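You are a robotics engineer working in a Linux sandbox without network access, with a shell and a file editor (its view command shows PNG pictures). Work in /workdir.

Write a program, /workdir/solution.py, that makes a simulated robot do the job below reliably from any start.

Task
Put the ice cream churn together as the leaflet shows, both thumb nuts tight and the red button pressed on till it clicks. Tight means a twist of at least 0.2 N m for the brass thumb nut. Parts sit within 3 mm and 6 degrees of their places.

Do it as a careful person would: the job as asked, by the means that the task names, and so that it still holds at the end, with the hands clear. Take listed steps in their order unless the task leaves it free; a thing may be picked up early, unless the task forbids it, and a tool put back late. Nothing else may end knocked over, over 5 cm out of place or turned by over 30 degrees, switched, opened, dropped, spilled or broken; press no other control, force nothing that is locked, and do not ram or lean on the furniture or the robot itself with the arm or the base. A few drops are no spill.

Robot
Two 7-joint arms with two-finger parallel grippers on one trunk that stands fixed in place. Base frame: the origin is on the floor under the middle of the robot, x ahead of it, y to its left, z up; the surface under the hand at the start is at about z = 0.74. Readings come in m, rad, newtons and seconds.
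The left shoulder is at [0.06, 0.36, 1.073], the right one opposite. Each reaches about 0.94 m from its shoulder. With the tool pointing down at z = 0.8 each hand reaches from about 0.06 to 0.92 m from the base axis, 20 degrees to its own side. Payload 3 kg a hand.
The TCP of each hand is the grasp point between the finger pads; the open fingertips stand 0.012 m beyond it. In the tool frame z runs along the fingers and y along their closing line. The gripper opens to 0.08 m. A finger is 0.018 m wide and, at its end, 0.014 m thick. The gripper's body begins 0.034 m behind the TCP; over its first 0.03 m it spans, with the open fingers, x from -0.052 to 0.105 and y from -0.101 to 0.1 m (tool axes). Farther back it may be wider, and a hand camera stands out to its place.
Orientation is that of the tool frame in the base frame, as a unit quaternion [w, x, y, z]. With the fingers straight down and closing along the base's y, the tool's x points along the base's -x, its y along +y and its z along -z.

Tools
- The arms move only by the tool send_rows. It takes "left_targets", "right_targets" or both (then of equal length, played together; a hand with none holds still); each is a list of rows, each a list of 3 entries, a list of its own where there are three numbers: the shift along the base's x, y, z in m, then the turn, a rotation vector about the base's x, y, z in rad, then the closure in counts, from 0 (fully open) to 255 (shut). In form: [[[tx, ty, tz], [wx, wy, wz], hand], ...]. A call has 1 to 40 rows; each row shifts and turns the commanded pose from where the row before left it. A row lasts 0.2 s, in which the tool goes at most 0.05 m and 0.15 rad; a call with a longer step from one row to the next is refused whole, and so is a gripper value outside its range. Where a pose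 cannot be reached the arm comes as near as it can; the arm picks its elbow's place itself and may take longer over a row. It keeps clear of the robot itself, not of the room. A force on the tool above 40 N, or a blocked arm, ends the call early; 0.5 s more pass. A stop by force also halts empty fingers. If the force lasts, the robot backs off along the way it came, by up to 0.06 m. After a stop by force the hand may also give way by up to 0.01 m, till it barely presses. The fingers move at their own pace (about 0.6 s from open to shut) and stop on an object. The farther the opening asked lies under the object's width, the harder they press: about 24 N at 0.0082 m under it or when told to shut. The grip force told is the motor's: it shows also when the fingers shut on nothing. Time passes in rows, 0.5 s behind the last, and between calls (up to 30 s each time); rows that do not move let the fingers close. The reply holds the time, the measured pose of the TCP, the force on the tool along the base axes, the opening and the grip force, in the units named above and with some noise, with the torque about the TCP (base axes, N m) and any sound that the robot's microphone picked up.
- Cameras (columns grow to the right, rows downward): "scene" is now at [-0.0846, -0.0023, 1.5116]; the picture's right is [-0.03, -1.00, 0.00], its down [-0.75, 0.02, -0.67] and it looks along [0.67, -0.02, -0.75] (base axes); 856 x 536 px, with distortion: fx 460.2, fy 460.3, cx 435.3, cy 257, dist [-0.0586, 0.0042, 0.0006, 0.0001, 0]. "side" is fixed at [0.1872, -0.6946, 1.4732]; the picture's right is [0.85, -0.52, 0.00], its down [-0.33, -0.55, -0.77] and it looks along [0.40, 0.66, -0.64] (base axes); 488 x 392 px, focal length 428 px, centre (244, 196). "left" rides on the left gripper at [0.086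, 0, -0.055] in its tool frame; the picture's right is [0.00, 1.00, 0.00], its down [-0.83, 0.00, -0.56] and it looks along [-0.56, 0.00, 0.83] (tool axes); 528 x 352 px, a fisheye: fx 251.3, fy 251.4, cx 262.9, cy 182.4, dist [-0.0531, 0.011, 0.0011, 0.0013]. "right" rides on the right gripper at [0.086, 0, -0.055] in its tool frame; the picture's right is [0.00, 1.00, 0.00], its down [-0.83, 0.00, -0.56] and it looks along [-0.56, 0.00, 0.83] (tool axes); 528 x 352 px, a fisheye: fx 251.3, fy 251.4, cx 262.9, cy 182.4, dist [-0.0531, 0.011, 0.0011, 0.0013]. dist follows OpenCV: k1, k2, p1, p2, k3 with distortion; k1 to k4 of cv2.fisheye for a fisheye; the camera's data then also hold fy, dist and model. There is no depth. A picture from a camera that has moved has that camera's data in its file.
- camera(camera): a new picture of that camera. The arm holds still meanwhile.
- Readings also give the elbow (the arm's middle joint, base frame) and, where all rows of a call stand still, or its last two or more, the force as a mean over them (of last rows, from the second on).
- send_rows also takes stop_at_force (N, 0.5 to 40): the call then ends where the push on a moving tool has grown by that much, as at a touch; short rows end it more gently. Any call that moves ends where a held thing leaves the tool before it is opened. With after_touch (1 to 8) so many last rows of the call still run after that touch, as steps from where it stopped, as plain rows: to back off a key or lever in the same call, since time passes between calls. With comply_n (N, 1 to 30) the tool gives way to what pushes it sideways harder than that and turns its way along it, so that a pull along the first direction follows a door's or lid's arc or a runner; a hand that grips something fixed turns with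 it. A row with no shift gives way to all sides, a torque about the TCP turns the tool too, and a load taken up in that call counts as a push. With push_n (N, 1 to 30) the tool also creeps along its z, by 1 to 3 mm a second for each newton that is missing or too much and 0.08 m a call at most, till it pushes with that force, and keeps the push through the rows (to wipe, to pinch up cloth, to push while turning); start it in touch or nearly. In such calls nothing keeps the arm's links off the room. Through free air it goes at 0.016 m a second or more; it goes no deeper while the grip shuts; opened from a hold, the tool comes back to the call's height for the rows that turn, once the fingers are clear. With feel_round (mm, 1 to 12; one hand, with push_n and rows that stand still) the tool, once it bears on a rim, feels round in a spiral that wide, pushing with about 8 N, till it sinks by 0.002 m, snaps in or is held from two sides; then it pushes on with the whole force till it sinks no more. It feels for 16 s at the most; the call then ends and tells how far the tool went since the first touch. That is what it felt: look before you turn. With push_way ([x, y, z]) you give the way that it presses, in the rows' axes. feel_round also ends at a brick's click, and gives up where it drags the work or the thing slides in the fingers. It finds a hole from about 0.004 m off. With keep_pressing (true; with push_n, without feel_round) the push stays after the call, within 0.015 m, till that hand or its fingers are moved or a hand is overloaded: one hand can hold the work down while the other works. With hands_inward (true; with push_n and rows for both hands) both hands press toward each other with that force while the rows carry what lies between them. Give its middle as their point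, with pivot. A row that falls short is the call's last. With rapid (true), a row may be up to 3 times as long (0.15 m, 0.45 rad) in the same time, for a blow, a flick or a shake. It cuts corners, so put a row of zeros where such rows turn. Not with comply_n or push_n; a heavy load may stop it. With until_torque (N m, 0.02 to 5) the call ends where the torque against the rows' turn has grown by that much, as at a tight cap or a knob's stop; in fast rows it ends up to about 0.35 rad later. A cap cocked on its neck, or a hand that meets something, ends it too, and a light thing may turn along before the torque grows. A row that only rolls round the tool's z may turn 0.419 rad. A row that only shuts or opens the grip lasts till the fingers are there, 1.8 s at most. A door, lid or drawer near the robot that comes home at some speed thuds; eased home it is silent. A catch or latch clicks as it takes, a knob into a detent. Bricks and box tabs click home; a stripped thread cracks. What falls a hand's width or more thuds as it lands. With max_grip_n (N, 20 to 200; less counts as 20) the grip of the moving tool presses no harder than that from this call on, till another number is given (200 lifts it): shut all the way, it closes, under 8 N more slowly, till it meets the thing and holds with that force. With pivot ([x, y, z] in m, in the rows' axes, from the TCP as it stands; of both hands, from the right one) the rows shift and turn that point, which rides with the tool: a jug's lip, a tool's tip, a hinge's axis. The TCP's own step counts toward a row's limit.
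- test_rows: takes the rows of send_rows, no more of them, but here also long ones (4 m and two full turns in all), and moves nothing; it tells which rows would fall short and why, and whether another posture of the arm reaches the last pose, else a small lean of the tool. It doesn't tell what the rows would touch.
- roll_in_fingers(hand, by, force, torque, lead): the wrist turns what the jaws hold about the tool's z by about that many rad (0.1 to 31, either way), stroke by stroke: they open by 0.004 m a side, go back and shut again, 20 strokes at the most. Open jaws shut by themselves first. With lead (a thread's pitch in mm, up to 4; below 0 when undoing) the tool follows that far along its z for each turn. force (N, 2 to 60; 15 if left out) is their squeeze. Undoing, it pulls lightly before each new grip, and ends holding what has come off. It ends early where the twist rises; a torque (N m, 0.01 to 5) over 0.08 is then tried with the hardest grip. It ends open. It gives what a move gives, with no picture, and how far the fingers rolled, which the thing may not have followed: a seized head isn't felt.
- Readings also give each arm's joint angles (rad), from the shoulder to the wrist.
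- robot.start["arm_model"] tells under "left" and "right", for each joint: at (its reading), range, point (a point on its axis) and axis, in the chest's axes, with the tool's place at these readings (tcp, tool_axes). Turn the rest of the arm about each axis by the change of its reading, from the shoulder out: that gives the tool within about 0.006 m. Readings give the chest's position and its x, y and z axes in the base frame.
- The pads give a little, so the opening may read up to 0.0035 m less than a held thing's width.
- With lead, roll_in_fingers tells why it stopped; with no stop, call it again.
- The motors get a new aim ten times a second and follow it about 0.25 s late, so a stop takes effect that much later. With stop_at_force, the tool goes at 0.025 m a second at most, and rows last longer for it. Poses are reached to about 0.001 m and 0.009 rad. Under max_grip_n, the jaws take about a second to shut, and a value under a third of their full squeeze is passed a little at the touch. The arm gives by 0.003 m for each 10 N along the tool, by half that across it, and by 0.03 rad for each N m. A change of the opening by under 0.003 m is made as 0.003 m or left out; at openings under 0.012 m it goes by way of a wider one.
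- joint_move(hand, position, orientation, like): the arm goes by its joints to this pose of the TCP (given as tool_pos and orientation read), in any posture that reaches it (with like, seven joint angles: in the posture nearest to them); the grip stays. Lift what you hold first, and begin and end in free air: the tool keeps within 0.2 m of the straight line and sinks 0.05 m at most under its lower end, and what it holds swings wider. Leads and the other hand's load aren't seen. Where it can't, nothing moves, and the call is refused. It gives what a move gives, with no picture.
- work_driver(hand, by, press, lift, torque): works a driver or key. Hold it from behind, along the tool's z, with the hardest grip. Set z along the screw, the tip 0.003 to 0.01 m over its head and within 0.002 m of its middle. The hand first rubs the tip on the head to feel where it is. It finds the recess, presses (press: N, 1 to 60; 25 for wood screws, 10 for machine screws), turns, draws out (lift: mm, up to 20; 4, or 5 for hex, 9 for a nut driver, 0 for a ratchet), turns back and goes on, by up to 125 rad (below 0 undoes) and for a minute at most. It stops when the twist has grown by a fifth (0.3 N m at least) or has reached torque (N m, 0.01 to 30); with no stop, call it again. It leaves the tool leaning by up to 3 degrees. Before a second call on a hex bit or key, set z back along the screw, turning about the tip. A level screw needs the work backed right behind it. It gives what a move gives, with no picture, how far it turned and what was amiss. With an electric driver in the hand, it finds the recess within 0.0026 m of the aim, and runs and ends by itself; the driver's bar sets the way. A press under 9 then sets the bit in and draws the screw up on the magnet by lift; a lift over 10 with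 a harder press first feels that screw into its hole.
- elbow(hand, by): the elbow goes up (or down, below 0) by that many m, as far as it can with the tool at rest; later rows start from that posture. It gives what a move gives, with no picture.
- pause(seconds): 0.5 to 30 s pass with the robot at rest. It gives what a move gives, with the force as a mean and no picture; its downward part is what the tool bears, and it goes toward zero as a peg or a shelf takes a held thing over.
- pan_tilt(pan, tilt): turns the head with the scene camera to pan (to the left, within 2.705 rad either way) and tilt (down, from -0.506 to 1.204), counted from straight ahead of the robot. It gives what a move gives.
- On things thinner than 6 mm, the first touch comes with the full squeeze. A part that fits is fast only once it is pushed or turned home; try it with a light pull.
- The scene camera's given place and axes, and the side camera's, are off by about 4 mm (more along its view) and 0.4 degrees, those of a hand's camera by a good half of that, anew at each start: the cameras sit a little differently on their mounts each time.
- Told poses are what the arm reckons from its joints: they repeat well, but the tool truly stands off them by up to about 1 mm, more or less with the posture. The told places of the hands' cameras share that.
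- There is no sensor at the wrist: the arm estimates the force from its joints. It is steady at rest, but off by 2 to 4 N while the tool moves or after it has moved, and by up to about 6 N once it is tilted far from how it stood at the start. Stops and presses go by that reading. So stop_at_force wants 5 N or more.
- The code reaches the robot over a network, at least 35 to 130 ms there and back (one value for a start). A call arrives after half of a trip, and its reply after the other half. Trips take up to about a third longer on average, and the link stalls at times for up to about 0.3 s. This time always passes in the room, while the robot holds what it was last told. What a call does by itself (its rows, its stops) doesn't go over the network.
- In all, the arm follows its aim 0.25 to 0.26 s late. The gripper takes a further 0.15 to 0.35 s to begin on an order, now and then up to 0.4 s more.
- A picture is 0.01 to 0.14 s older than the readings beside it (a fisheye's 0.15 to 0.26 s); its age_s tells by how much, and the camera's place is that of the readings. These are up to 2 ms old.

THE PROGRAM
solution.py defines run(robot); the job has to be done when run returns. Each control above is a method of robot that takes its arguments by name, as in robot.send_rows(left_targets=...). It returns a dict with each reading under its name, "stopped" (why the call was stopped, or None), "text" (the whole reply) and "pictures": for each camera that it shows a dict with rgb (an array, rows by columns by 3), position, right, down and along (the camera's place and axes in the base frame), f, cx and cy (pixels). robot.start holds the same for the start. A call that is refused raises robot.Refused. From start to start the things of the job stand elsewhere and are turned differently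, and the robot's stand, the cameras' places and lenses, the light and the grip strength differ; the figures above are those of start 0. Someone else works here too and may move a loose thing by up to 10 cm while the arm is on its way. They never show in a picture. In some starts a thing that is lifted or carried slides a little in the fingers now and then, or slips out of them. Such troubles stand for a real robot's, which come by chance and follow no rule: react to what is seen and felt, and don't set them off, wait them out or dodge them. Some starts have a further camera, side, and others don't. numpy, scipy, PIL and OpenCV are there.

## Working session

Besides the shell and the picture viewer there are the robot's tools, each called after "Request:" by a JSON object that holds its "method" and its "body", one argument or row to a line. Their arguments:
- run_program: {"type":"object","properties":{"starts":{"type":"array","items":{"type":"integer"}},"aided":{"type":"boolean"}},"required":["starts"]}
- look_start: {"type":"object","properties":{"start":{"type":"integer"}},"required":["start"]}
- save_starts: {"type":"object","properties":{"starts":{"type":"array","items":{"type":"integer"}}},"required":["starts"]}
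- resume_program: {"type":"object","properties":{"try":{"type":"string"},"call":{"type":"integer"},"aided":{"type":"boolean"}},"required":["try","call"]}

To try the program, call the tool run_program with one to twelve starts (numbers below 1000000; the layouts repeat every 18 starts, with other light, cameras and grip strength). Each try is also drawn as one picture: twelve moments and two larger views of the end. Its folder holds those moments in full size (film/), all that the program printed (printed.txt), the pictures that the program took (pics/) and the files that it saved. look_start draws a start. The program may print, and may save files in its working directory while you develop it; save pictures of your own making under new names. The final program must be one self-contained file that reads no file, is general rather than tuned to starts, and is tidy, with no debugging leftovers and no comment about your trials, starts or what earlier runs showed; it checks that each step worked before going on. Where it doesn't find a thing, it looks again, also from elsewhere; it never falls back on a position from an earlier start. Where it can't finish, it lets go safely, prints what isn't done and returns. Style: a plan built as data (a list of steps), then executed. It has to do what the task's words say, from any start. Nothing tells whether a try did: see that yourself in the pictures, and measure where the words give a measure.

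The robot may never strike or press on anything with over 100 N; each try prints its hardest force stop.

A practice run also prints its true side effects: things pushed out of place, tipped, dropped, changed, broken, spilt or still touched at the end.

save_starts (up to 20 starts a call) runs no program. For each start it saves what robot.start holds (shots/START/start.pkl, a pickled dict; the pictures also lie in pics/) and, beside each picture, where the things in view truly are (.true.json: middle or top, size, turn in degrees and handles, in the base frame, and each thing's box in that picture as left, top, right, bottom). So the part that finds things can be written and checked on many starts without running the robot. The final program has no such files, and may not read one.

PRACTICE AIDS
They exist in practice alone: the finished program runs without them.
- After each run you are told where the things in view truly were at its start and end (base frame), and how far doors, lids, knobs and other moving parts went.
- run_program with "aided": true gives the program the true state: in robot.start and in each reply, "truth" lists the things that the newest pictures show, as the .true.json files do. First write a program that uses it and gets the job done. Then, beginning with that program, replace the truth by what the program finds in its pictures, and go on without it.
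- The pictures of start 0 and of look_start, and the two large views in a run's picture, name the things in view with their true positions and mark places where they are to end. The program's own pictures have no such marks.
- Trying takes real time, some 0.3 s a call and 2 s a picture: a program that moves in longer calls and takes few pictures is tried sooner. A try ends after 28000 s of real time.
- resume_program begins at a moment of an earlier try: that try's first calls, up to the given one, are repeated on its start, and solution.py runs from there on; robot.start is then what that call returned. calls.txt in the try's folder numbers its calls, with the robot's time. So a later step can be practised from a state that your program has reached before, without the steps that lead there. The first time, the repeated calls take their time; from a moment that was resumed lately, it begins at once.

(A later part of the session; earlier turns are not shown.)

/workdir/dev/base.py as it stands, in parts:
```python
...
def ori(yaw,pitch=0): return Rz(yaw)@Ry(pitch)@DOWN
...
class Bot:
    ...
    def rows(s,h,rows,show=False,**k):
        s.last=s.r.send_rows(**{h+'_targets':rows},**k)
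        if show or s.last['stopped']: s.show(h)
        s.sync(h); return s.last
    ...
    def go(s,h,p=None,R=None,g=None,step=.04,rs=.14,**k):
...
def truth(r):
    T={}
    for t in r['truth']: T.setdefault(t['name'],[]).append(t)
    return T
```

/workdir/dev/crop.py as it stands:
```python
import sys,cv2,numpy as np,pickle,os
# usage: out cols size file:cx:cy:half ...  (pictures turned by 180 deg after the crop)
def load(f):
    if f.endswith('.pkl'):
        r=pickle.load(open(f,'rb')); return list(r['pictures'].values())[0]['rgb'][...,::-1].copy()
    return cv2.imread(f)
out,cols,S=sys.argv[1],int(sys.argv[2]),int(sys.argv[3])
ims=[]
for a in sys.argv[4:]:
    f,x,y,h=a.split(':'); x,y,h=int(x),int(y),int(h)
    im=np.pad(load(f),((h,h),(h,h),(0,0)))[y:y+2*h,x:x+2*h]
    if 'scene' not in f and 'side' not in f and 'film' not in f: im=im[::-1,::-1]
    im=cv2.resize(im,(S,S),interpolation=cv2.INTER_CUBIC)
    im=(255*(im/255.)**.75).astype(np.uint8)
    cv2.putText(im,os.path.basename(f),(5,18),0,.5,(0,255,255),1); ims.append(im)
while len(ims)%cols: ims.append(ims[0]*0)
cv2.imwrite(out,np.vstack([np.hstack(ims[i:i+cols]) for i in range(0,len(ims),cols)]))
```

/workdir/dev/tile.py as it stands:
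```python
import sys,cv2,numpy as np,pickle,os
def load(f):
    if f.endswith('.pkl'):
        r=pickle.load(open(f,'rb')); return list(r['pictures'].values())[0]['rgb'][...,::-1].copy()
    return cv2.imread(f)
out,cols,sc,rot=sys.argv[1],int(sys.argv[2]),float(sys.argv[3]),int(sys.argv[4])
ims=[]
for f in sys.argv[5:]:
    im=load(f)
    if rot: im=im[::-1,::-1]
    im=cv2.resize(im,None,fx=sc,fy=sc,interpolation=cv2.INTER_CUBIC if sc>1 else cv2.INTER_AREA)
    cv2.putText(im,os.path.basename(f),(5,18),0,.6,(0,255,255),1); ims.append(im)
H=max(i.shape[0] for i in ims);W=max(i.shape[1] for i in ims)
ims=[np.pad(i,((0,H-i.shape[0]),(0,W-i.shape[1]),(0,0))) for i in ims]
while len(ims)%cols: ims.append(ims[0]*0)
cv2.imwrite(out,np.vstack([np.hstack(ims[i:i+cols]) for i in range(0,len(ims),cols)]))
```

```bash
cd /workdir; ls runs; cat runs/003*/printed.txt | sed -e 's/[a-z]*_joint angles[^|]*|//; s/[a-z]*_orientation[^|]*|//; s/[a-z]* joints allow[^|]*//; s/left_//g; s/right_//g' | cut -c1-330
```

```text
002_start0
003_start0
grip clock: 59.4 | tool_pos: [0.5942, 0.1665, 0.8849] |  force: [1.9, 0.7, 0.0] | mean force: [1.95, 0.66, 0.07] | torque: [-0.23, -0.03, 0.15] | opening: 0.0105 | grip_force: 24.0 |  
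 clock: 61.5 | tool_pos: [0.5941, 0.1669, 1.0805] |  force: [2.5, 0.1, 0.0] | torque: [-0.06, 0.11, 0.13] | opening: 0.0 | grip_force: 19.1 |  | heard: thud | stopped in row 7 (left hand): the held thing left the tool; the commanded pose is now the measured one
lifted clock: 61.5 | tool_pos: [0.5941, 0.1669, 1.0805] |  force: [2.5, 0.1, 0.0] | torque: [-0.06, 0.11, 0.13] | opening: 0.0 | grip_force: 19.1 |  | heard: thud | stopped in row 7 (left hand): the held thing left the tool; the commanded pose is now the measured one
grip clock: 86.0 | tool_pos: [0.6619, 0.3204, 0.7657] |  force: [1.8, -0.4, 1.5] | mean force: [1.7, -0.46, 1.51] | torque: [-0.13, 0.18, 0.13] | opening: 0.0273 | grip_force: 24.0 |  
 clock: 88.9 | tool_pos: [0.6616, 0.3219, 1.0803] |  force: [2.1, 1.3, -0.9] | torque: [-0.19, -0.07, -0.09] | opening: 0.0 | grip_force: 19.0 |  | heard: thud | stopped in row 11 (left hand): the held thing left the tool; the commanded pose is now the measured one
lifted clock: 88.9 | tool_pos: [0.6616, 0.3219, 1.0803] |  force: [2.1, 1.3, -0.9] | torque: [-0.19, -0.07, -0.09] | opening: 0.0 | grip_force: 19.0 |  | heard: thud | stopped in row 11 (left hand): the held thing left the tool; the commanded pose is now the measured one
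 clock: 105.4 | tool_pos: [0.6625, 0.3211, 0.7803] |  force: [2.8, 1.0, 0.6] | torque: [-0.21, 0.09, 0.02] | opening: 0.0 | grip_force: 19.1 |  | stopped in row 1 (left hand): the force on the tool changed by as much as was asked; the commanded pose now lies on the row's line, as far along as the tool got
grip clock: 114.8 | tool_pos: [0.4477, 0.2177, 0.8261] |  force: [1.4, 1.0, 0.4] | mean force: [1.64, 0.82, 0.27] | torque: [-0.21, 0.14, 0.22] | opening: 0.0036 | grip_force: 23.8 |  
lifted clock: 117.2 | tool_pos: [0.4484, 0.2177, 1.0805] |  force: [-0.1, 0.7, -1.3] | torque: [-0.1, -0.12, 0.03] | opening: 0.0036 | grip_force: 23.8 |  
 clock: 131.0 | tool_pos: [0.4485, 0.2182, 0.8265] |  force: [1.8, 1.1, -1.7] | torque: [-0.03, 0.08, 0.13] | opening: 0.0036 | grip_force: 23.6 |  | stopped in row 1 (left hand): the force on the tool changed by as much as was asked; the commanded pose now lies on the row's line, as far along as the tool got
grip clock: 147.4 | tool_pos: [0.5554, -0.3648, 0.7609] |  force: [-0.3, -1.3, -0.5] | mean force: [-0.09, -1.06, -1.06] | torque: [0.16, -0.04, -0.18] | opening: 0.0433 | grip_force: 23.7 |  
 clock: 150.1 | tool_pos: [0.5555, -0.3653, 1.0595] |  force: [-0.6, -0.3, -0.6] | torque: [0.14, -0.13, -0.01] | opening: 0.0 | grip_force: 0.0 |  | heard: thud | stopped in row 11 (right hand): the held thing left the tool; the commanded pose is now the measured one
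lifted clock: 150.1 | tool_pos: [0.5555, -0.3653, 1.0595] |  force: [-0.6, -0.3, -0.6] | torque: [0.14, -0.13, -0.01] | opening: 0.0 | grip_force: 0.0 |  | heard: thud | stopped in row 11 (right hand): the held thing left the tool; the commanded pose is now the measured one
 clock: 168.0 | tool_pos: [0.555, -0.3643, 0.7781] |  force: [-1.8, -0.7, 1.5] | torque: [0.12, -0.18, -0.06] | opening: 0.0 | grip_force: 17.0 |  | stopped in row 1 (right hand): the force on the tool changed by as much as was asked; the commanded pose now lies on the row's line, as far along as the tool got
 clock: 176.0 | tool_pos: [0.6039, -0.2068, 0.829] |  force: [0.4, -0.3, -1.3] | torque: [0.05, -0.01, -0.11] | opening: 0.0796 | grip_force: 0.0 |  | stops so far: 1, the hardest at 40 N | stopped in row 7 (right hand): the force on the tool passed its limit at 40 N (the readings are from after the stop); the commanded pose is 
 clock: 177.1 | tool_pos: [0.6064, -0.2066, 0.8264] |  force: [-0.6, -0.2, -0.8] | torque: [0.14, 0.02, -0.09] | opening: 0.0796 | grip_force: 0.2 |  | stops so far: 2, the hardest at 40 N | stopped in row 3 (right hand): the force on the tool passed its limit at 40 N (the readings are from after the stop); the commanded pose is
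grip clock: 178.8 | tool_pos: [0.6063, -0.2066, 0.8266] |  force: [-0.5, -0.4, -0.4] | mean force: [-0.69, -0.61, -0.3] | torque: [0.16, 0.02, -0.07] | opening: 0.0 | grip_force: 18.6 |  | stops so far: 2, the hardest at 40 N
lifted clock: 181.2 | tool_pos: [0.601, -0.207, 1.0799] |  force: [-1.2, -0.4, -0.6] | torque: [0.12, -0.2, -0.18] | opening: 0.0 | grip_force: 18.8 |  | stops so far: 2, the hardest at 40 N
 clock: 196.0 | tool_pos: [0.6017, -0.2078, 0.8279] |  force: [-0.6, -0.9, 0.0] | torque: [0.09, -0.03, -0.04] | opening: 0.0078 | grip_force: 1.8 |  | stops so far: 3, the hardest at 40 N | stopped in row 8 (right hand): the force on the tool passed its limit at 40 N (the readings are from after the stop); the commanded pose is
 clock: 197.2 | tool_pos: [0.6033, -0.208, 0.8259] |  force: [0.4, 0.2, -0.1] | torque: [0.05, 0.06, -0.09] | opening: 0.0 | grip_force: 0.1 |  | stops so far: 3, the hardest at 40 N | stopped in row 1 (right hand): the force on the tool changed by as much as was asked; the commanded pose now lies on the row's line, as far along
grip clock: 208.8 | tool_pos: [0.4158, -0.3661, 0.7536] |  force: [0.5, -1.2, 0.7] | mean force: [0.49, -1.3, 0.68] | torque: [0.16, 0.02, 0.01] | opening: 0.0248 | grip_force: 23.8 |  | stops so far: 3, the hardest at 40 N
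lifted clock: 211.6 | tool_pos: [0.4154, -0.3664, 1.0806] |  force: [-1.2, 0.3, -2.3] | torque: [0.11, -0.13, 0.02] | opening: 0.0248 | grip_force: 24.3 |  | stops so far: 3, the hardest at 40 N
 clock: 226.1 | tool_pos: [0.4771, -0.1893, 1.1089] |  force: [0.0, 0.5, -0.8] | torque: [-0.04, -0.03, 0.06] | opening: 0.0 | grip_force: 19.0 |  | heard: thud | stops so far: 3, the hardest at 40 N | stopped in row 4 (right hand): the held thing left the tool; the commanded pose is now the measured one
 clock: 230.4 | tool_pos: [0.4162, -0.3658, 0.7523] |  force: [0.2, -0.3, -1.0] | torque: [0.1, -0.24, -0.05] | opening: 0.0 | grip_force: 19.2 |  | stops so far: 4, the hardest at 40 N | stopped in row 1 (right hand): the force on the tool passed its limit at 40 N (the readings are from after the stop); the commanded pose is no
 clock: 239.4 | tool_pos: [0.4719, 0.0103, 0.9058] |  force: [-0.4, -0.9, -0.6] | torque: [0.15, -0.02, -0.05] | opening: 0.08 | grip_force: 0.0 |  | stops so far: 5, the hardest at 40 N | stopped in row 6 (right hand): the force on the tool passed its limit at 40 N (the readings are from after the stop) (hand on the other arm);
grip clock: 245.4 | tool_pos: [0.4685, 0.0105, 0.755] |  force: [-0.5, -0.1, 0.8] | mean force: [-0.49, -0.11, 0.67] | torque: [0.11, 0.01, -0.04] | opening: 0.0191 | grip_force: 23.7 |  | stops so far: 5, the hardest at 40 N
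lifted clock: 248.2 | tool_pos: [0.4686, 0.0101, 1.0794] |  force: [0.1, -0.3, -1.9] | torque: [0.09, -0.09, -0.2] | opening: 0.0191 | grip_force: 23.5 |  | stops so far: 5, the hardest at 40 N
 clock: 262.9 | tool_pos: [0.4709, 0.0086, 0.9016] |  force: [0.9, -1.1, -1.2] | torque: [0.0, -0.07, -0.08] | opening: 0.0191 | grip_force: 24.0 |  | stops so far: 6, the hardest at 40 N | stopped in row 7 (right hand): the force on the tool passed its limit at 40 N (the readings are from after the stop); the commanded pose is 
 clock: 269.8 | tool_pos: [0.4687, 0.0093, 0.7554] |  force: [-0.8, -1.2, 0.2] | torque: [0.14, -0.19, 0.02] | opening: 0.0191 | grip_force: 24.0 |  | stops so far: 6, the hardest at 40 N | stopped in row 4 (right hand): the force on the tool changed by as much as was asked; the commanded pose now lies on the row's line, as far 
 clock: 273.0 | tool_pos: [0.4687, 0.0086, 0.9205] |  force: [2.2, -4.8, -4.2] | torque: [0.07, 0.0, -0.3] | opening: 0.08 | grip_force: 0.0 |  | stops so far: 7, the hardest at 40 N | stopped in row 6 (left hand): the force on the tool passed its limit at 40 N (the readings are from after the stop); the commanded pose is now th
```

View /workdir/runs/003_start0/film.png

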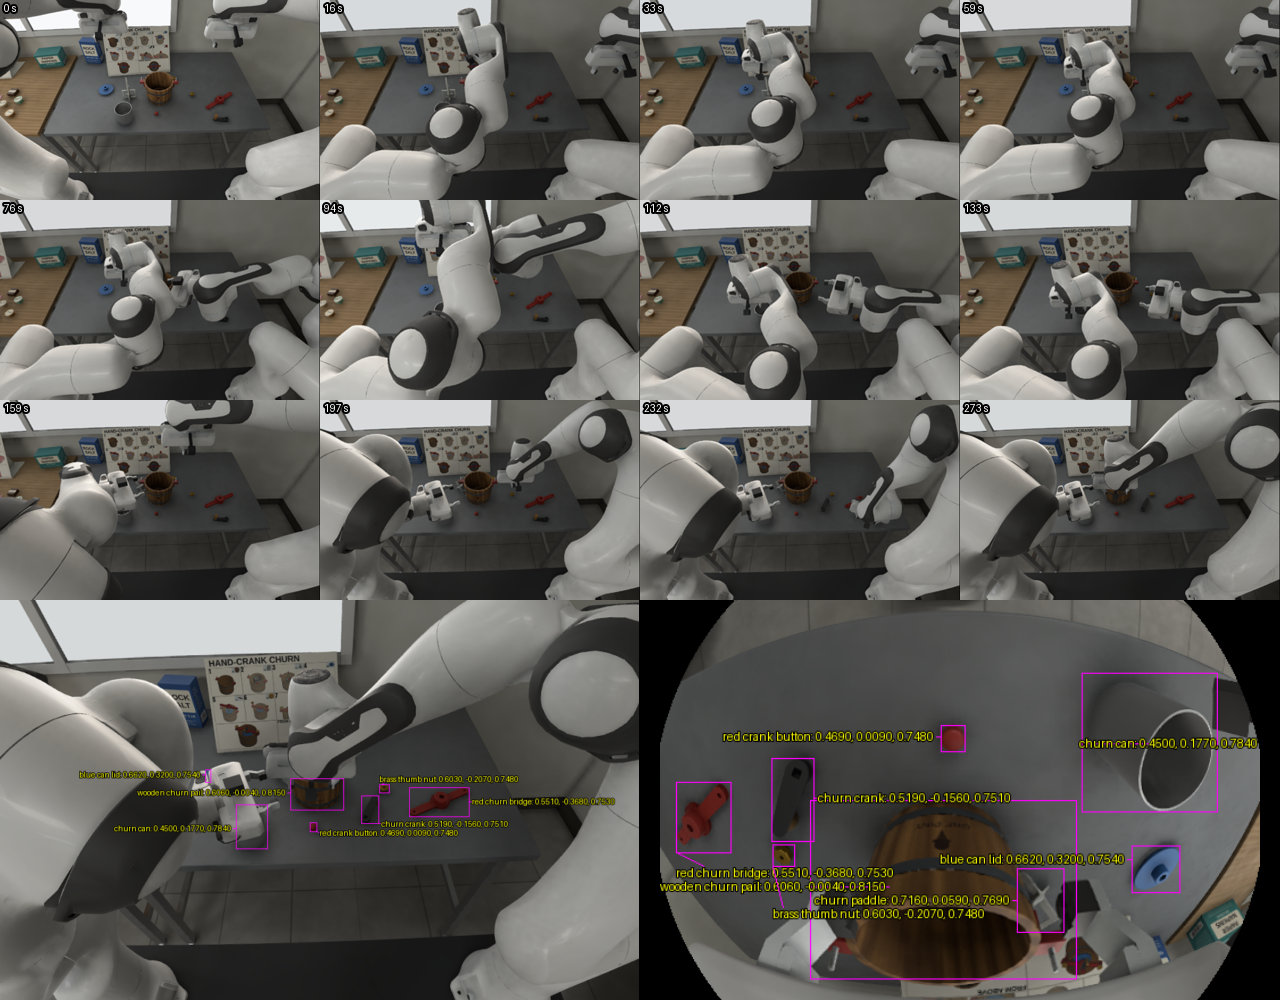

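```bash
cd /workdir/runs/003_start0; python3 ../../dev/tile.py ../../view/a.png 3 1.1 1 can_own.pkl can_h0.pkl can_h1.pkl cra_own.pkl cra_h0.pkl cra_h1.pkl but_own.pkl but_h0.pkl but_h1.pkl; python3 -c "
import pickle
for n in ('pad_own','pad_h0','lid_own','bri_own','cra_own','cra_h0','cra_h1','can_own','can_h1','but_own','but_h1'):
    r=pickle.load(open(n+'.pkl','rb')); print(n,[(t['name'],t['centre'],t['yaw'],t['tilt']) for t in r['truth'] if n[:3] in t['name']])
"
```

```text
pad_own [('churn paddle', [0.716, 0.059, 0.769], 49.0, 90)]
pad_h0 [('churn paddle', [0.716, 0.059, 0.769], 49.0, 90)]
lid_own [('blue can lid', [0.662, 0.32, 0.754], 33.0, 0)]
bri_own [('red churn bridge', [0.555, -0.365, 0.753], 116.0, 0)]
cra_own [('churn crank', [0.47, -0.121, 1.126], -180.0, 5), ('red crank button', [0.469, 0.01, 0.748], -49.0, 0)]
cra_h0 [('churn crank', [0.471, -0.12, 1.125], 180.0, 5), ('red crank button', [0.469, 0.01, 0.748], -49.0, 0)]
cra_h1 [('churn crank', [0.47, -0.121, 1.125], 180.0, 5), ('red crank button', [0.469, 0.01, 0.748], -49.0, 0)]
can_own [('churn can', [0.501, 0.078, 1.078], -94.0, 0), ('blue can lid', [0.662, 0.32, 0.754], 33.0, 0)]
can_h1 [('churn can', [0.501, 0.078, 1.078], -94.0, 0), ('blue can lid', [0.662, 0.32, 0.754], 33.0, 0)]
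but_own [('red crank button', [0.5, -0.12, 1.113], -49.0, 0)]
but_h1 [('red crank button', [0.5, -0.12, 1.113], -49.0, 0)]
```

View /workdir/view/a.png

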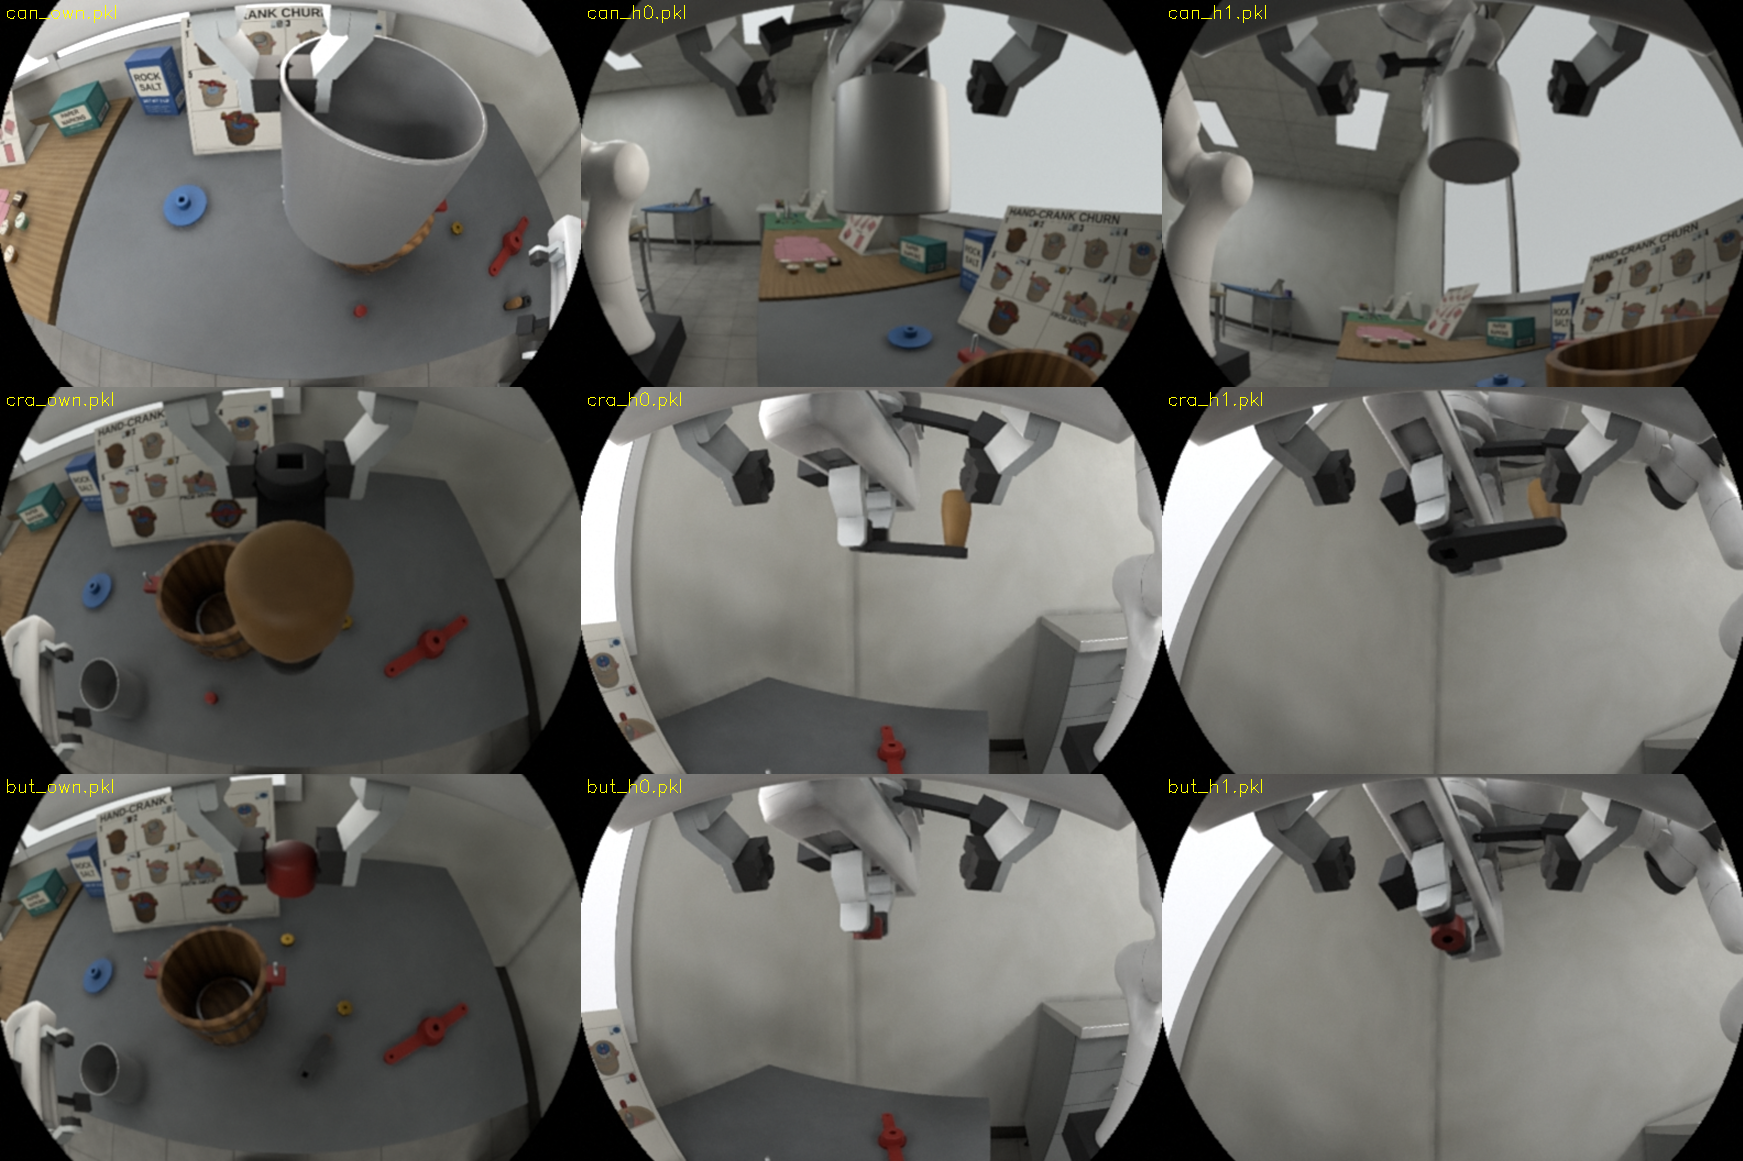

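```bash
cd /workdir; cat dev/base.py - > solution.py <<'E'
def run(robot):
    b=Bot(robot); T=truth(robot.start)
    c=lambda n,i=0:np.array(T[n][i]['centre'])
    def st(h,tag): r=b.last; print(tag,r['clock'],r[h+'_tool_pos'],r[h+'_opening'],r[h+'_grip_force'],r[h+'_force'],r['stopped'])
    def cyc(name,h,p,yaw,f):
        b.go(h,[p[0],p[1],1.0],ori(yaw),g=0); b.go(h,p,step=.025)
        b.go(h,g=255,max_grip_n=f); b.rows(h,[[[0,0,0],[0,0,0],255]]*4); st(h,name+' grip')
        r=b.go(h,[p[0],p[1],p[2]+.19],step=.015); st(h,'lifted')
        if r['stopped']: b.go(h,[p[0],p[1],1.0],g=0); return
        r=b.go(h,[p[0],p[1],p[2]+.0005],step=.015); st(h,'down')
        b.go(h,g=0); b.go(h,[p[0],p[1],1.0])
    p=c('blue can lid'); p[2]=.762; cyc('lid','left',p,0,70); cyc('lid','left',p,0,199)
    p=c('churn paddle'); p[2]=.885; cyc('pad','left',p,0,70)
    p=c('red churn bridge'); p[2]=.760; y=np.radians((T['red churn bridge'][0]['yaw']+90)%180-90); cyc('bri','right',p,y,70)
E
```

```text
(no output)
```

Request:
{"method": "run_program", "body": {
  "starts": [0,1,2,9],
  "aided": true
}}

```text
start 0: the program ran to its end; ended at 59 s after 30 calls; force stops 1, the hardest at 40 N; side effects: none; picture: runs/004_start0/film.png
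truly, at the start (base frame, m): wooden churn pail middle [0.604, -0.009, 0.815], turned -93.0 degrees; churn can middle [0.448, 0.176, 0.784], turned -94.0 degrees; churn paddle middle [0.594, 0.167, 0.821], turned 4.0 degrees; blue can lid middle [0.662, 0.321, 0.754], turned 48.0 degrees; red churn bridge middle [0.555, -0.365, 0.753], turned 122.0 degrees; churn crank middle [0.419, -0.337, 0.762], turned 84.0 degrees; brass thumb nut middle [0.749, -0.109, 0.748], turned 43.0 degrees; brass thumb nut middle [0.602, -0.207, 0.748], turned -104.0 degrees; red crank button middle [0.469, 0.01, 0.748], turned -49.0 degrees; churn leaflet middle [0.901, 0.127, 0.873], turned -86.0 degrees
truly, at the end (base frame, m): wooden churn pail middle [0.604, -0.009, 0.815], turned -93.0 degrees; churn can middle [0.448, 0.176, 0.784], turned -94.0 degrees; churn paddle middle [0.593, 0.167, 0.821], turned 7.0 degrees; blue can lid middle [0.666, 0.331, 0.754], turned 48.0 degrees; red churn bridge middle [0.553, -0.366, 0.753], turned 119.0 degrees; churn crank middle [0.419, -0.337, 0.762], turned 84.0 degrees; brass thumb nut middle [0.749, -0.109, 0.748], turned 43.0 degrees; brass thumb nut middle [0.602, -0.207, 0.748], turned -104.0 degrees; red crank button middle [0.469, 0.01, 0.748], turned -49.0 degrees; churn leaflet middle [0.901, 0.127, 0.873], turned -86.0 degrees
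lid grip 6.8 [0.6613, 0.3211, 0.7629] 0.0273 24.3 [1.8, 1.1, 3.2] None
lifted 9.9 [0.6633, 0.3213, 0.9503] 0.0273 23.9 [0.5, 0.2, 0.1] None
down 13.1 [0.6612, 0.3211, 0.7634] 0.0273 24.1 [1.8, 1.1, 0.6] None
 clock: 20.8 | left_tool_pos: [0.6623, 0.3209, 0.7631] | left_orientation: [-0.001, 0.0, 1.0, 0.001] | left_force: [0.5, -0.5, 2.0] | left_mean force: [-0.61, -0.59, 6.74] | left_torque: [-0.12, 0.05, 0.08] | left_opening: 0.0399 | left_grip_force: 0.1 | left_joint angles: [0.061, 0.672, 0.003, 1.976, -0.009, 0.497, 0.07] | left joints allow a turn about the tool's z of: [4.363, -2.618] | stops so far: 1, the hardest at 40 N | stopped in row 1 (left hand): the force on the tool passed its limit at 40 N (the readings are from after the stop); the commanded pose is now the measured one
lid grip 23.0 [0.6626, 0.3211, 0.7643] 0.0273 23.6 [0.0, 0.7, 3.0] None
lifted 26.2 [0.6626, 0.3213, 0.95] 0.0273 24.1 [0.4, 1.2, -0.7] None
down 29.4 [0.6628, 0.3212, 0.7637] 0.0273 24.1 [1.1, 0.3, 3.0] None
pad grip 38.9 [0.5948, 0.1671, 0.8851] 0.0107 23.6 [0.3, 0.2, 0.2] None
lifted 42.1 [0.5934, 0.1674, 1.0749] 0.0107 23.9 [1.8, 0.5, -1.0] None
down 45.3 [0.5935, 0.167, 0.8851] 0.0107 24.3 [2.4, 0.5, 2.3] None
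bri grip 56.3 [0.5564, -0.3645, 0.7602] 0.0433 23.5 [-0.2, -0.2, -1.0] None
 clock: 57.8 | right_tool_pos: [0.5558, -0.3647, 0.8313] | right_orientation: [0.0, 0.484, 0.875, -0.001] | right_force: [0.6, 0.7, -1.7] | right_torque: [0.0, 0.04, -0.14] | right_opening: 0.0336 | right_grip_force: 0.1 | right_joint angles: [-0.058, 0.295, 0.044, 2.409, -0.033, 0.44, 1.026] | right joints allow a turn about the tool's z of: [1.745, -5.411] | stops so far: 1, the hardest at 40 N | stopped in row 5 (right hand): the held thing left the tool; the commanded pose is now the measured one
lifted 57.8 [0.5558, -0.3647, 0.8313] 0.0336 0.1 [0.6, 0.7, -1.7] stopped in row 5 (right hand): the held thing left the tool; the commanded pose is now the measured one

start 1: the program ran to its end; ended at 66 s after 32 calls; force stops 2, the hardest at 40 N; side effects: none; picture: runs/004_start1/film.png
truly, at the start (base frame, m): wooden churn pail middle [0.545, 0.104, 0.815], turned -73.0 degrees; churn can middle [0.546, 0.323, 0.784], turned -118.0 degrees; churn paddle middle [0.667, 0.309, 0.821], turned 4.0 degrees; blue can lid middle [0.573, 0.503, 0.754], turned 24.0 degrees; red churn bridge middle [0.695, -0.324, 0.753], turned -87.0 degrees; churn crank middle [0.702, 0.057, 0.762], turned -70.0 degrees; brass thumb nut middle [0.572, -0.164, 0.748], turned -10.0 degrees; brass thumb nut middle [0.773, -0.074, 0.748], turned -137.0 degrees; red crank button middle [0.862, -0.163, 0.748], turned 38.0 degrees; churn leaflet middle [0.935, 0.2, 0.873], turned -92.0 degrees
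truly, at the end (base frame, m): wooden churn pail middle [0.545, 0.104, 0.815], turned -73.0 degrees; churn can middle [0.546, 0.323, 0.784], turned -118.0 degrees; churn paddle middle [0.666, 0.309, 0.821], turned 4.0 degrees; blue can lid middle [0.579, 0.51, 0.754], turned 21.0 degrees; red churn bridge middle [0.695, -0.324, 0.753], turned -87.0 degrees; churn crank middle [0.702, 0.057, 0.762], turned -70.0 degrees; brass thumb nut middle [0.572, -0.164, 0.748], turned -10.0 degrees; brass thumb nut middle [0.773, -0.074, 0.748], turned -137.0 degrees; red crank button middle [0.862, -0.163, 0.748], turned 38.0 degrees; churn leaflet middle [0.935, 0.2, 0.873], turned -92.0 degrees
 clock: 6.3 | left_tool_pos: [0.5733, 0.5026, 0.7634] | left_orientation: [0.001, 0.0, 1.0, 0.0] | left_force: [0.5, 1.2, 1.7] | left_mean force: [0.71, 2.27, 4.82] | left_torque: [-0.33, 0.11, 0.2] | left_opening: 0.0302 | left_grip_force: 0.1 | left_joint angles: [-0.117, 0.546, -0.129, 2.241, 0.195, 0.361, -0.412] | left joints allow a turn about the tool's z of: [4.014, -3.142] | stops so far: 1, the hardest at 40 N | stopped in row 1 (left hand): the force on the tool passed its limit at 40 N (the readings are from after the stop); the commanded pose is now the measured one
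lid grip 8.1 [0.5733, 0.5026, 0.7635] 0.0274 20.0 [0.4, 1.5, 0.1] None
lifted 11.2 [0.5734, 0.5023, 0.9522] 0.0276 19.9 [3.0, -0.7, -0.9] None
down 14.4 [0.5741, 0.5047, 0.7632] 0.0276 20.1 [1.7, 1.5, 3.9] None
lid grip 23.4 [0.5729, 0.5035, 0.7632] 0.0276 19.7 [1.0, -1.7, -0.6] None
lifted 26.5 [0.5723, 0.5034, 0.952] 0.0276 20.1 [1.0, -1.0, -1.8] None
 clock: 29.9 | left_tool_pos: [0.5747, 0.5034, 0.7631] | left_orientation: [0.002, 0.0, 1.0, -0.001] | left_force: [0.5, -0.6, 3.2] | left_torque: [-0.07, 0.19, 0.19] | left_opening: 0.0276 | left_grip_force: 19.9 | left_joint angles: [-0.11, 0.55, -0.136, 2.238, 0.206, 0.363, -0.419] | left joints allow a turn about the tool's z of: [4.014, -3.142] | stops so far: 2, the hardest at 40 N | stopped in row 13 (left hand): the force on the tool passed its limit at 40 N (the readings are from after the stop); the commanded pose is now the measured one
down 29.9 [0.5747, 0.5034, 0.7631] 0.0276 19.9 [0.5, -0.6, 3.2] stopped in row 13 (left hand): the force on the tool passed its limit at 40 N (the readings are from after the stop); the commanded pose is now the measured one
pad grip 39.1 [0.6676, 0.3093, 0.8844] 0.0106 19.3 [0.9, -0.1, 0.1] None
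lifted 42.3 [0.6679, 0.3095, 1.0757] 0.0106 19.4 [1.0, 0.4, -0.8] None
down 45.4 [0.667, 0.3091, 0.8865] 0.0106 19.9 [2.2, 0.7, -0.1] None
bri grip 56.5 [0.6946, -0.3238, 0.7602] 0.0432 19.4 [-3.1, -1.8, 5.3] None
lifted 59.8 [0.6947, -0.3241, 0.9495] 0.0432 20.2 [-0.2, -0.1, -1.1] None
down 62.9 [0.6951, -0.3243, 0.7613] 0.0432 19.6 [-0.4, 0.1, -0.9] None

start 2: the program ran to its end; ended at 70 s after 32 calls; force stops 0; side effects: none; picture: runs/004_start2/film.png
truly, at the start (base frame, m): wooden churn pail middle [0.566, 0.086, 0.815], turned -94.0 degrees; churn can middle [0.464, 0.297, 0.784], turned -48.0 degrees; churn paddle middle [0.667, 0.284, 0.821], turned -123.0 degrees; blue can lid middle [0.497, 0.525, 0.754], turned -145.0 degrees; red churn bridge middle [0.653, -0.288, 0.753], turned -18.0 degrees; churn crank middle [0.466, -0.355, 0.762], turned 54.0 degrees; brass thumb nut middle [0.674, -0.132, 0.748], turned -59.0 degrees; brass thumb nut middle [0.39, 0.148, 0.748], turned -142.0 degrees; red crank button middle [0.458, -0.126, 0.748], turned 89.0 degrees; churn leaflet middle [0.854, 0.147, 0.873], turned -93.0 degrees
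truly, at the end (base frame, m): wooden churn pail middle [0.566, 0.086, 0.815], turned -94.0 degrees; churn can middle [0.464, 0.297, 0.784], turned -48.0 degrees; churn paddle middle [0.667, 0.284, 0.821], turned -123.0 degrees; blue can lid middle [0.443, 0.537, 0.754], turned -148.0 degrees; red churn bridge middle [0.653, -0.288, 0.753], turned -18.0 degrees; churn crank middle [0.466, -0.355, 0.762], turned 54.0 degrees; brass thumb nut middle [0.674, -0.132, 0.748], turned -59.0 degrees; brass thumb nut middle [0.39, 0.148, 0.748], turned -142.0 degrees; red crank button middle [0.458, -0.126, 0.748], turned 89.0 degrees; churn leaflet middle [0.854, 0.147, 0.873], turned -93.0 degrees; rock salt carton middle [0.92, 0.56, 0.83], turned -99.0 degrees
lid grip 8.0 [0.4973, 0.5246, 0.7622] 0.0 25.3 [-0.8, -1.2, 1.0] None
lifted 11.2 [0.4971, 0.5251, 0.9523] 0.0 25.3 [-0.3, -0.9, -0.3] None
down 14.4 [0.4974, 0.525, 0.7619] 0.0 25.4 [-1.3, 0.2, 1.9] None
lid grip 24.8 [0.4969, 0.5252, 0.7623] 0.0 25.0 [0.1, -0.2, 1.7] None
lifted 28.0 [0.4966, 0.5256, 0.9524] 0.0 25.2 [-0.7, 0.4, 1.1] None
down 31.4 [0.4968, 0.5255, 0.7617] 0.0 25.3 [0.0, -0.5, 0.3] None
pad grip 43.0 [0.6669, 0.2823, 0.8842] 0.0109 32.9 [-0.1, -1.5, 0.3] None
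lifted 46.2 [0.6666, 0.2839, 1.0752] 0.0109 32.9 [0.6, -1.3, -1.7] None
down 49.5 [0.667, 0.284, 0.8857] 0.0109 32.7 [-0.4, -0.5, 1.9] None
bri grip 60.1 [0.6533, -0.2879, 0.7611] 0.043 32.8 [-0.4, -0.2, 1.8] None
lifted 63.3 [0.6529, -0.2883, 0.9486] 0.043 32.8 [2.0, 0.7, -3.8] None
down 66.5 [0.6533, -0.2879, 0.7607] 0.0432 33.2 [0.5, 0.7, -0.4] None

start 9: the program ran to its end; ended at 59 s after 30 calls; force stops 1, the hardest at 40 N; side effects: none; picture: runs/004_start9/film.png
truly, at the start (base frame, m): wooden churn pail middle [0.617, 0.068, 0.815], turned -63.0 degrees; churn can middle [0.524, 0.287, 0.784], turned 84.0 degrees; churn paddle middle [0.429, 0.155, 0.821], turned -95.0 degrees; blue can lid middle [0.686, 0.48, 0.754], turned 4.0 degrees; red churn bridge middle [0.662, -0.289, 0.753], turned -4.0 degrees; churn crank middle [0.615, -0.142, 0.762], turned -31.0 degrees; brass thumb nut middle [0.513, -0.117, 0.748], turned 87.0 degrees; brass thumb nut middle [0.462, -0.327, 0.748], turned 89.0 degrees; red crank button middle [0.503, -0.173, 0.748], turned 56.0 degrees; churn leaflet middle [0.884, 0.151, 0.873], turned -80.0 degrees
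truly, at the end (base frame, m): wooden churn pail middle [0.617, 0.068, 0.815], turned -63.0 degrees; churn can middle [0.524, 0.287, 0.784], turned 84.0 degrees; churn paddle middle [0.428, 0.154, 0.821], turned -98.0 degrees; blue can lid middle [0.688, 0.464, 0.754], turned 0.0 degrees; red churn bridge middle [0.662, -0.29, 0.753], turned -4.0 degrees; churn crank middle [0.615, -0.142, 0.762], turned -31.0 degrees; brass thumb nut middle [0.513, -0.117, 0.748], turned 87.0 degrees; brass thumb nut middle [0.462, -0.327, 0.748], turned 89.0 degrees; red crank button middle [0.503, -0.173, 0.748], turned 56.0 degrees
lid grip 7.7 [0.6865, 0.4807, 0.7638] 0.0265 28.0 [0.5, -2.5, 4.8] None
lifted 11.0 [0.6858, 0.4796, 0.9501] 0.0265 27.4 [-1.5, -1.4, -2.1] None
down 14.2 [0.6868, 0.4795, 0.7637] 0.0265 27.9 [-1.4, -1.2, 2.5] None
 clock: 21.0 | left_tool_pos: [0.6857, 0.4788, 0.763] | left_orientation: [0.0, 0.0, 1.0, 0.004] | left_force: [0.5, -2.0, 2.5] | left_torque: [0.18, 0.15, -0.05] | left_opening: 0.08 | left_grip_force: 0.0 | left_joint angles: [-0.141, 0.742, -0.045, 1.838, 0.042, 0.56, -0.211] | left joints allow a turn about the tool's z of: [4.014, -2.793] | stops so far: 1, the hardest at 40 N | stopped in row 10 (left hand): the force on the tool passed its limit at 40 N (the readings are from after the stop); the commanded pose is now the measured one
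lid grip 23.8 [0.6861, 0.4792, 0.7634] 0.0262 28.0 [2.2, -2.3, 2.6] None
lifted 26.9 [0.6857, 0.4805, 0.9509] 0.0262 28.1 [-0.7, -0.5, -1.6] None
down 30.1 [0.6863, 0.4806, 0.7635] 0.0262 28.4 [0.6, -1.4, 0.7] None
pad grip 40.6 [0.4298, 0.155, 0.8852] 0.0107 28.3 [1.1, -0.4, -0.6] None
lifted 43.7 [0.4286, 0.155, 1.0754] 0.0107 27.2 [-0.1, -1.2, -3.3] None
down 46.9 [0.4287, 0.155, 0.8852] 0.0107 28.0 [-0.3, -1.4, 1.0] None
bri grip 57.0 [0.6624, -0.2891, 0.76] 0.0537 28.6 [-0.4, 1.7, 1.2] None
 clock: 57.7 | right_tool_pos: [0.6627, -0.2894, 0.7821] | right_orientation: [0.003, 0.034, 0.999, 0.0] | right_force: [-2.1, 2.1, -0.6] | right_torque: [-0.3, -0.2, 0.05] | right_opening: 0.0437 | right_grip_force: 0.0 | right_joint angles: [0.08, 0.632, 0.035, 1.983, -0.042, 0.522, 0.213] | right joints allow a turn about the tool's z of: [2.443, -4.538] | stops so far: 1, the hardest at 40 N | stopped in row 2 (right hand): the held thing left the tool; the commanded pose is now the measured one
lifted 57.7 [0.6627, -0.2894, 0.7821] 0.0437 0.0 [-2.1, 2.1, -0.6] stopped in row 2 (right hand): the held thing left the tool; the commanded pose is now the measured one
```

```bash
cd /workdir; ls -l --time-style=full-iso runs/004*/film.png runs/004*/solution.py | awk '{print $7,$9}'
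cd runs/003_start0; python3 ../../dev/tile.py ../../view/a.png 3 1.1 1 pail1.pkl pail2.pkl pail3.pkl pail4.pkl pail6.pkl pail7.pkl;  python3 ../../dev/crop.py ../../view/b.png 3 520 pad0.pkl:263:215:45 pad1.pkl:263:215:45 pad2.pkl:263:215:45 pad0.pkl:263:130:65 pad1.pkl:263:130:65 ../002_start0/p009.pkl:310:80:60
```

```text
00:00:00.000000000 runs/004_start0/film.png
00:01:52.723095168 runs/004_start0/solution.py
00:00:00.000000000 runs/004_start1/film.png
00:01:51.606151294 runs/004_start1/solution.py
00:00:00.000000000 runs/004_start2/film.png
00:01:50.743368846 runs/004_start2/solution.py
00:00:00.000000000 runs/004_start9/film.png
00:01:52.323287812 runs/004_start9/solution.py
```

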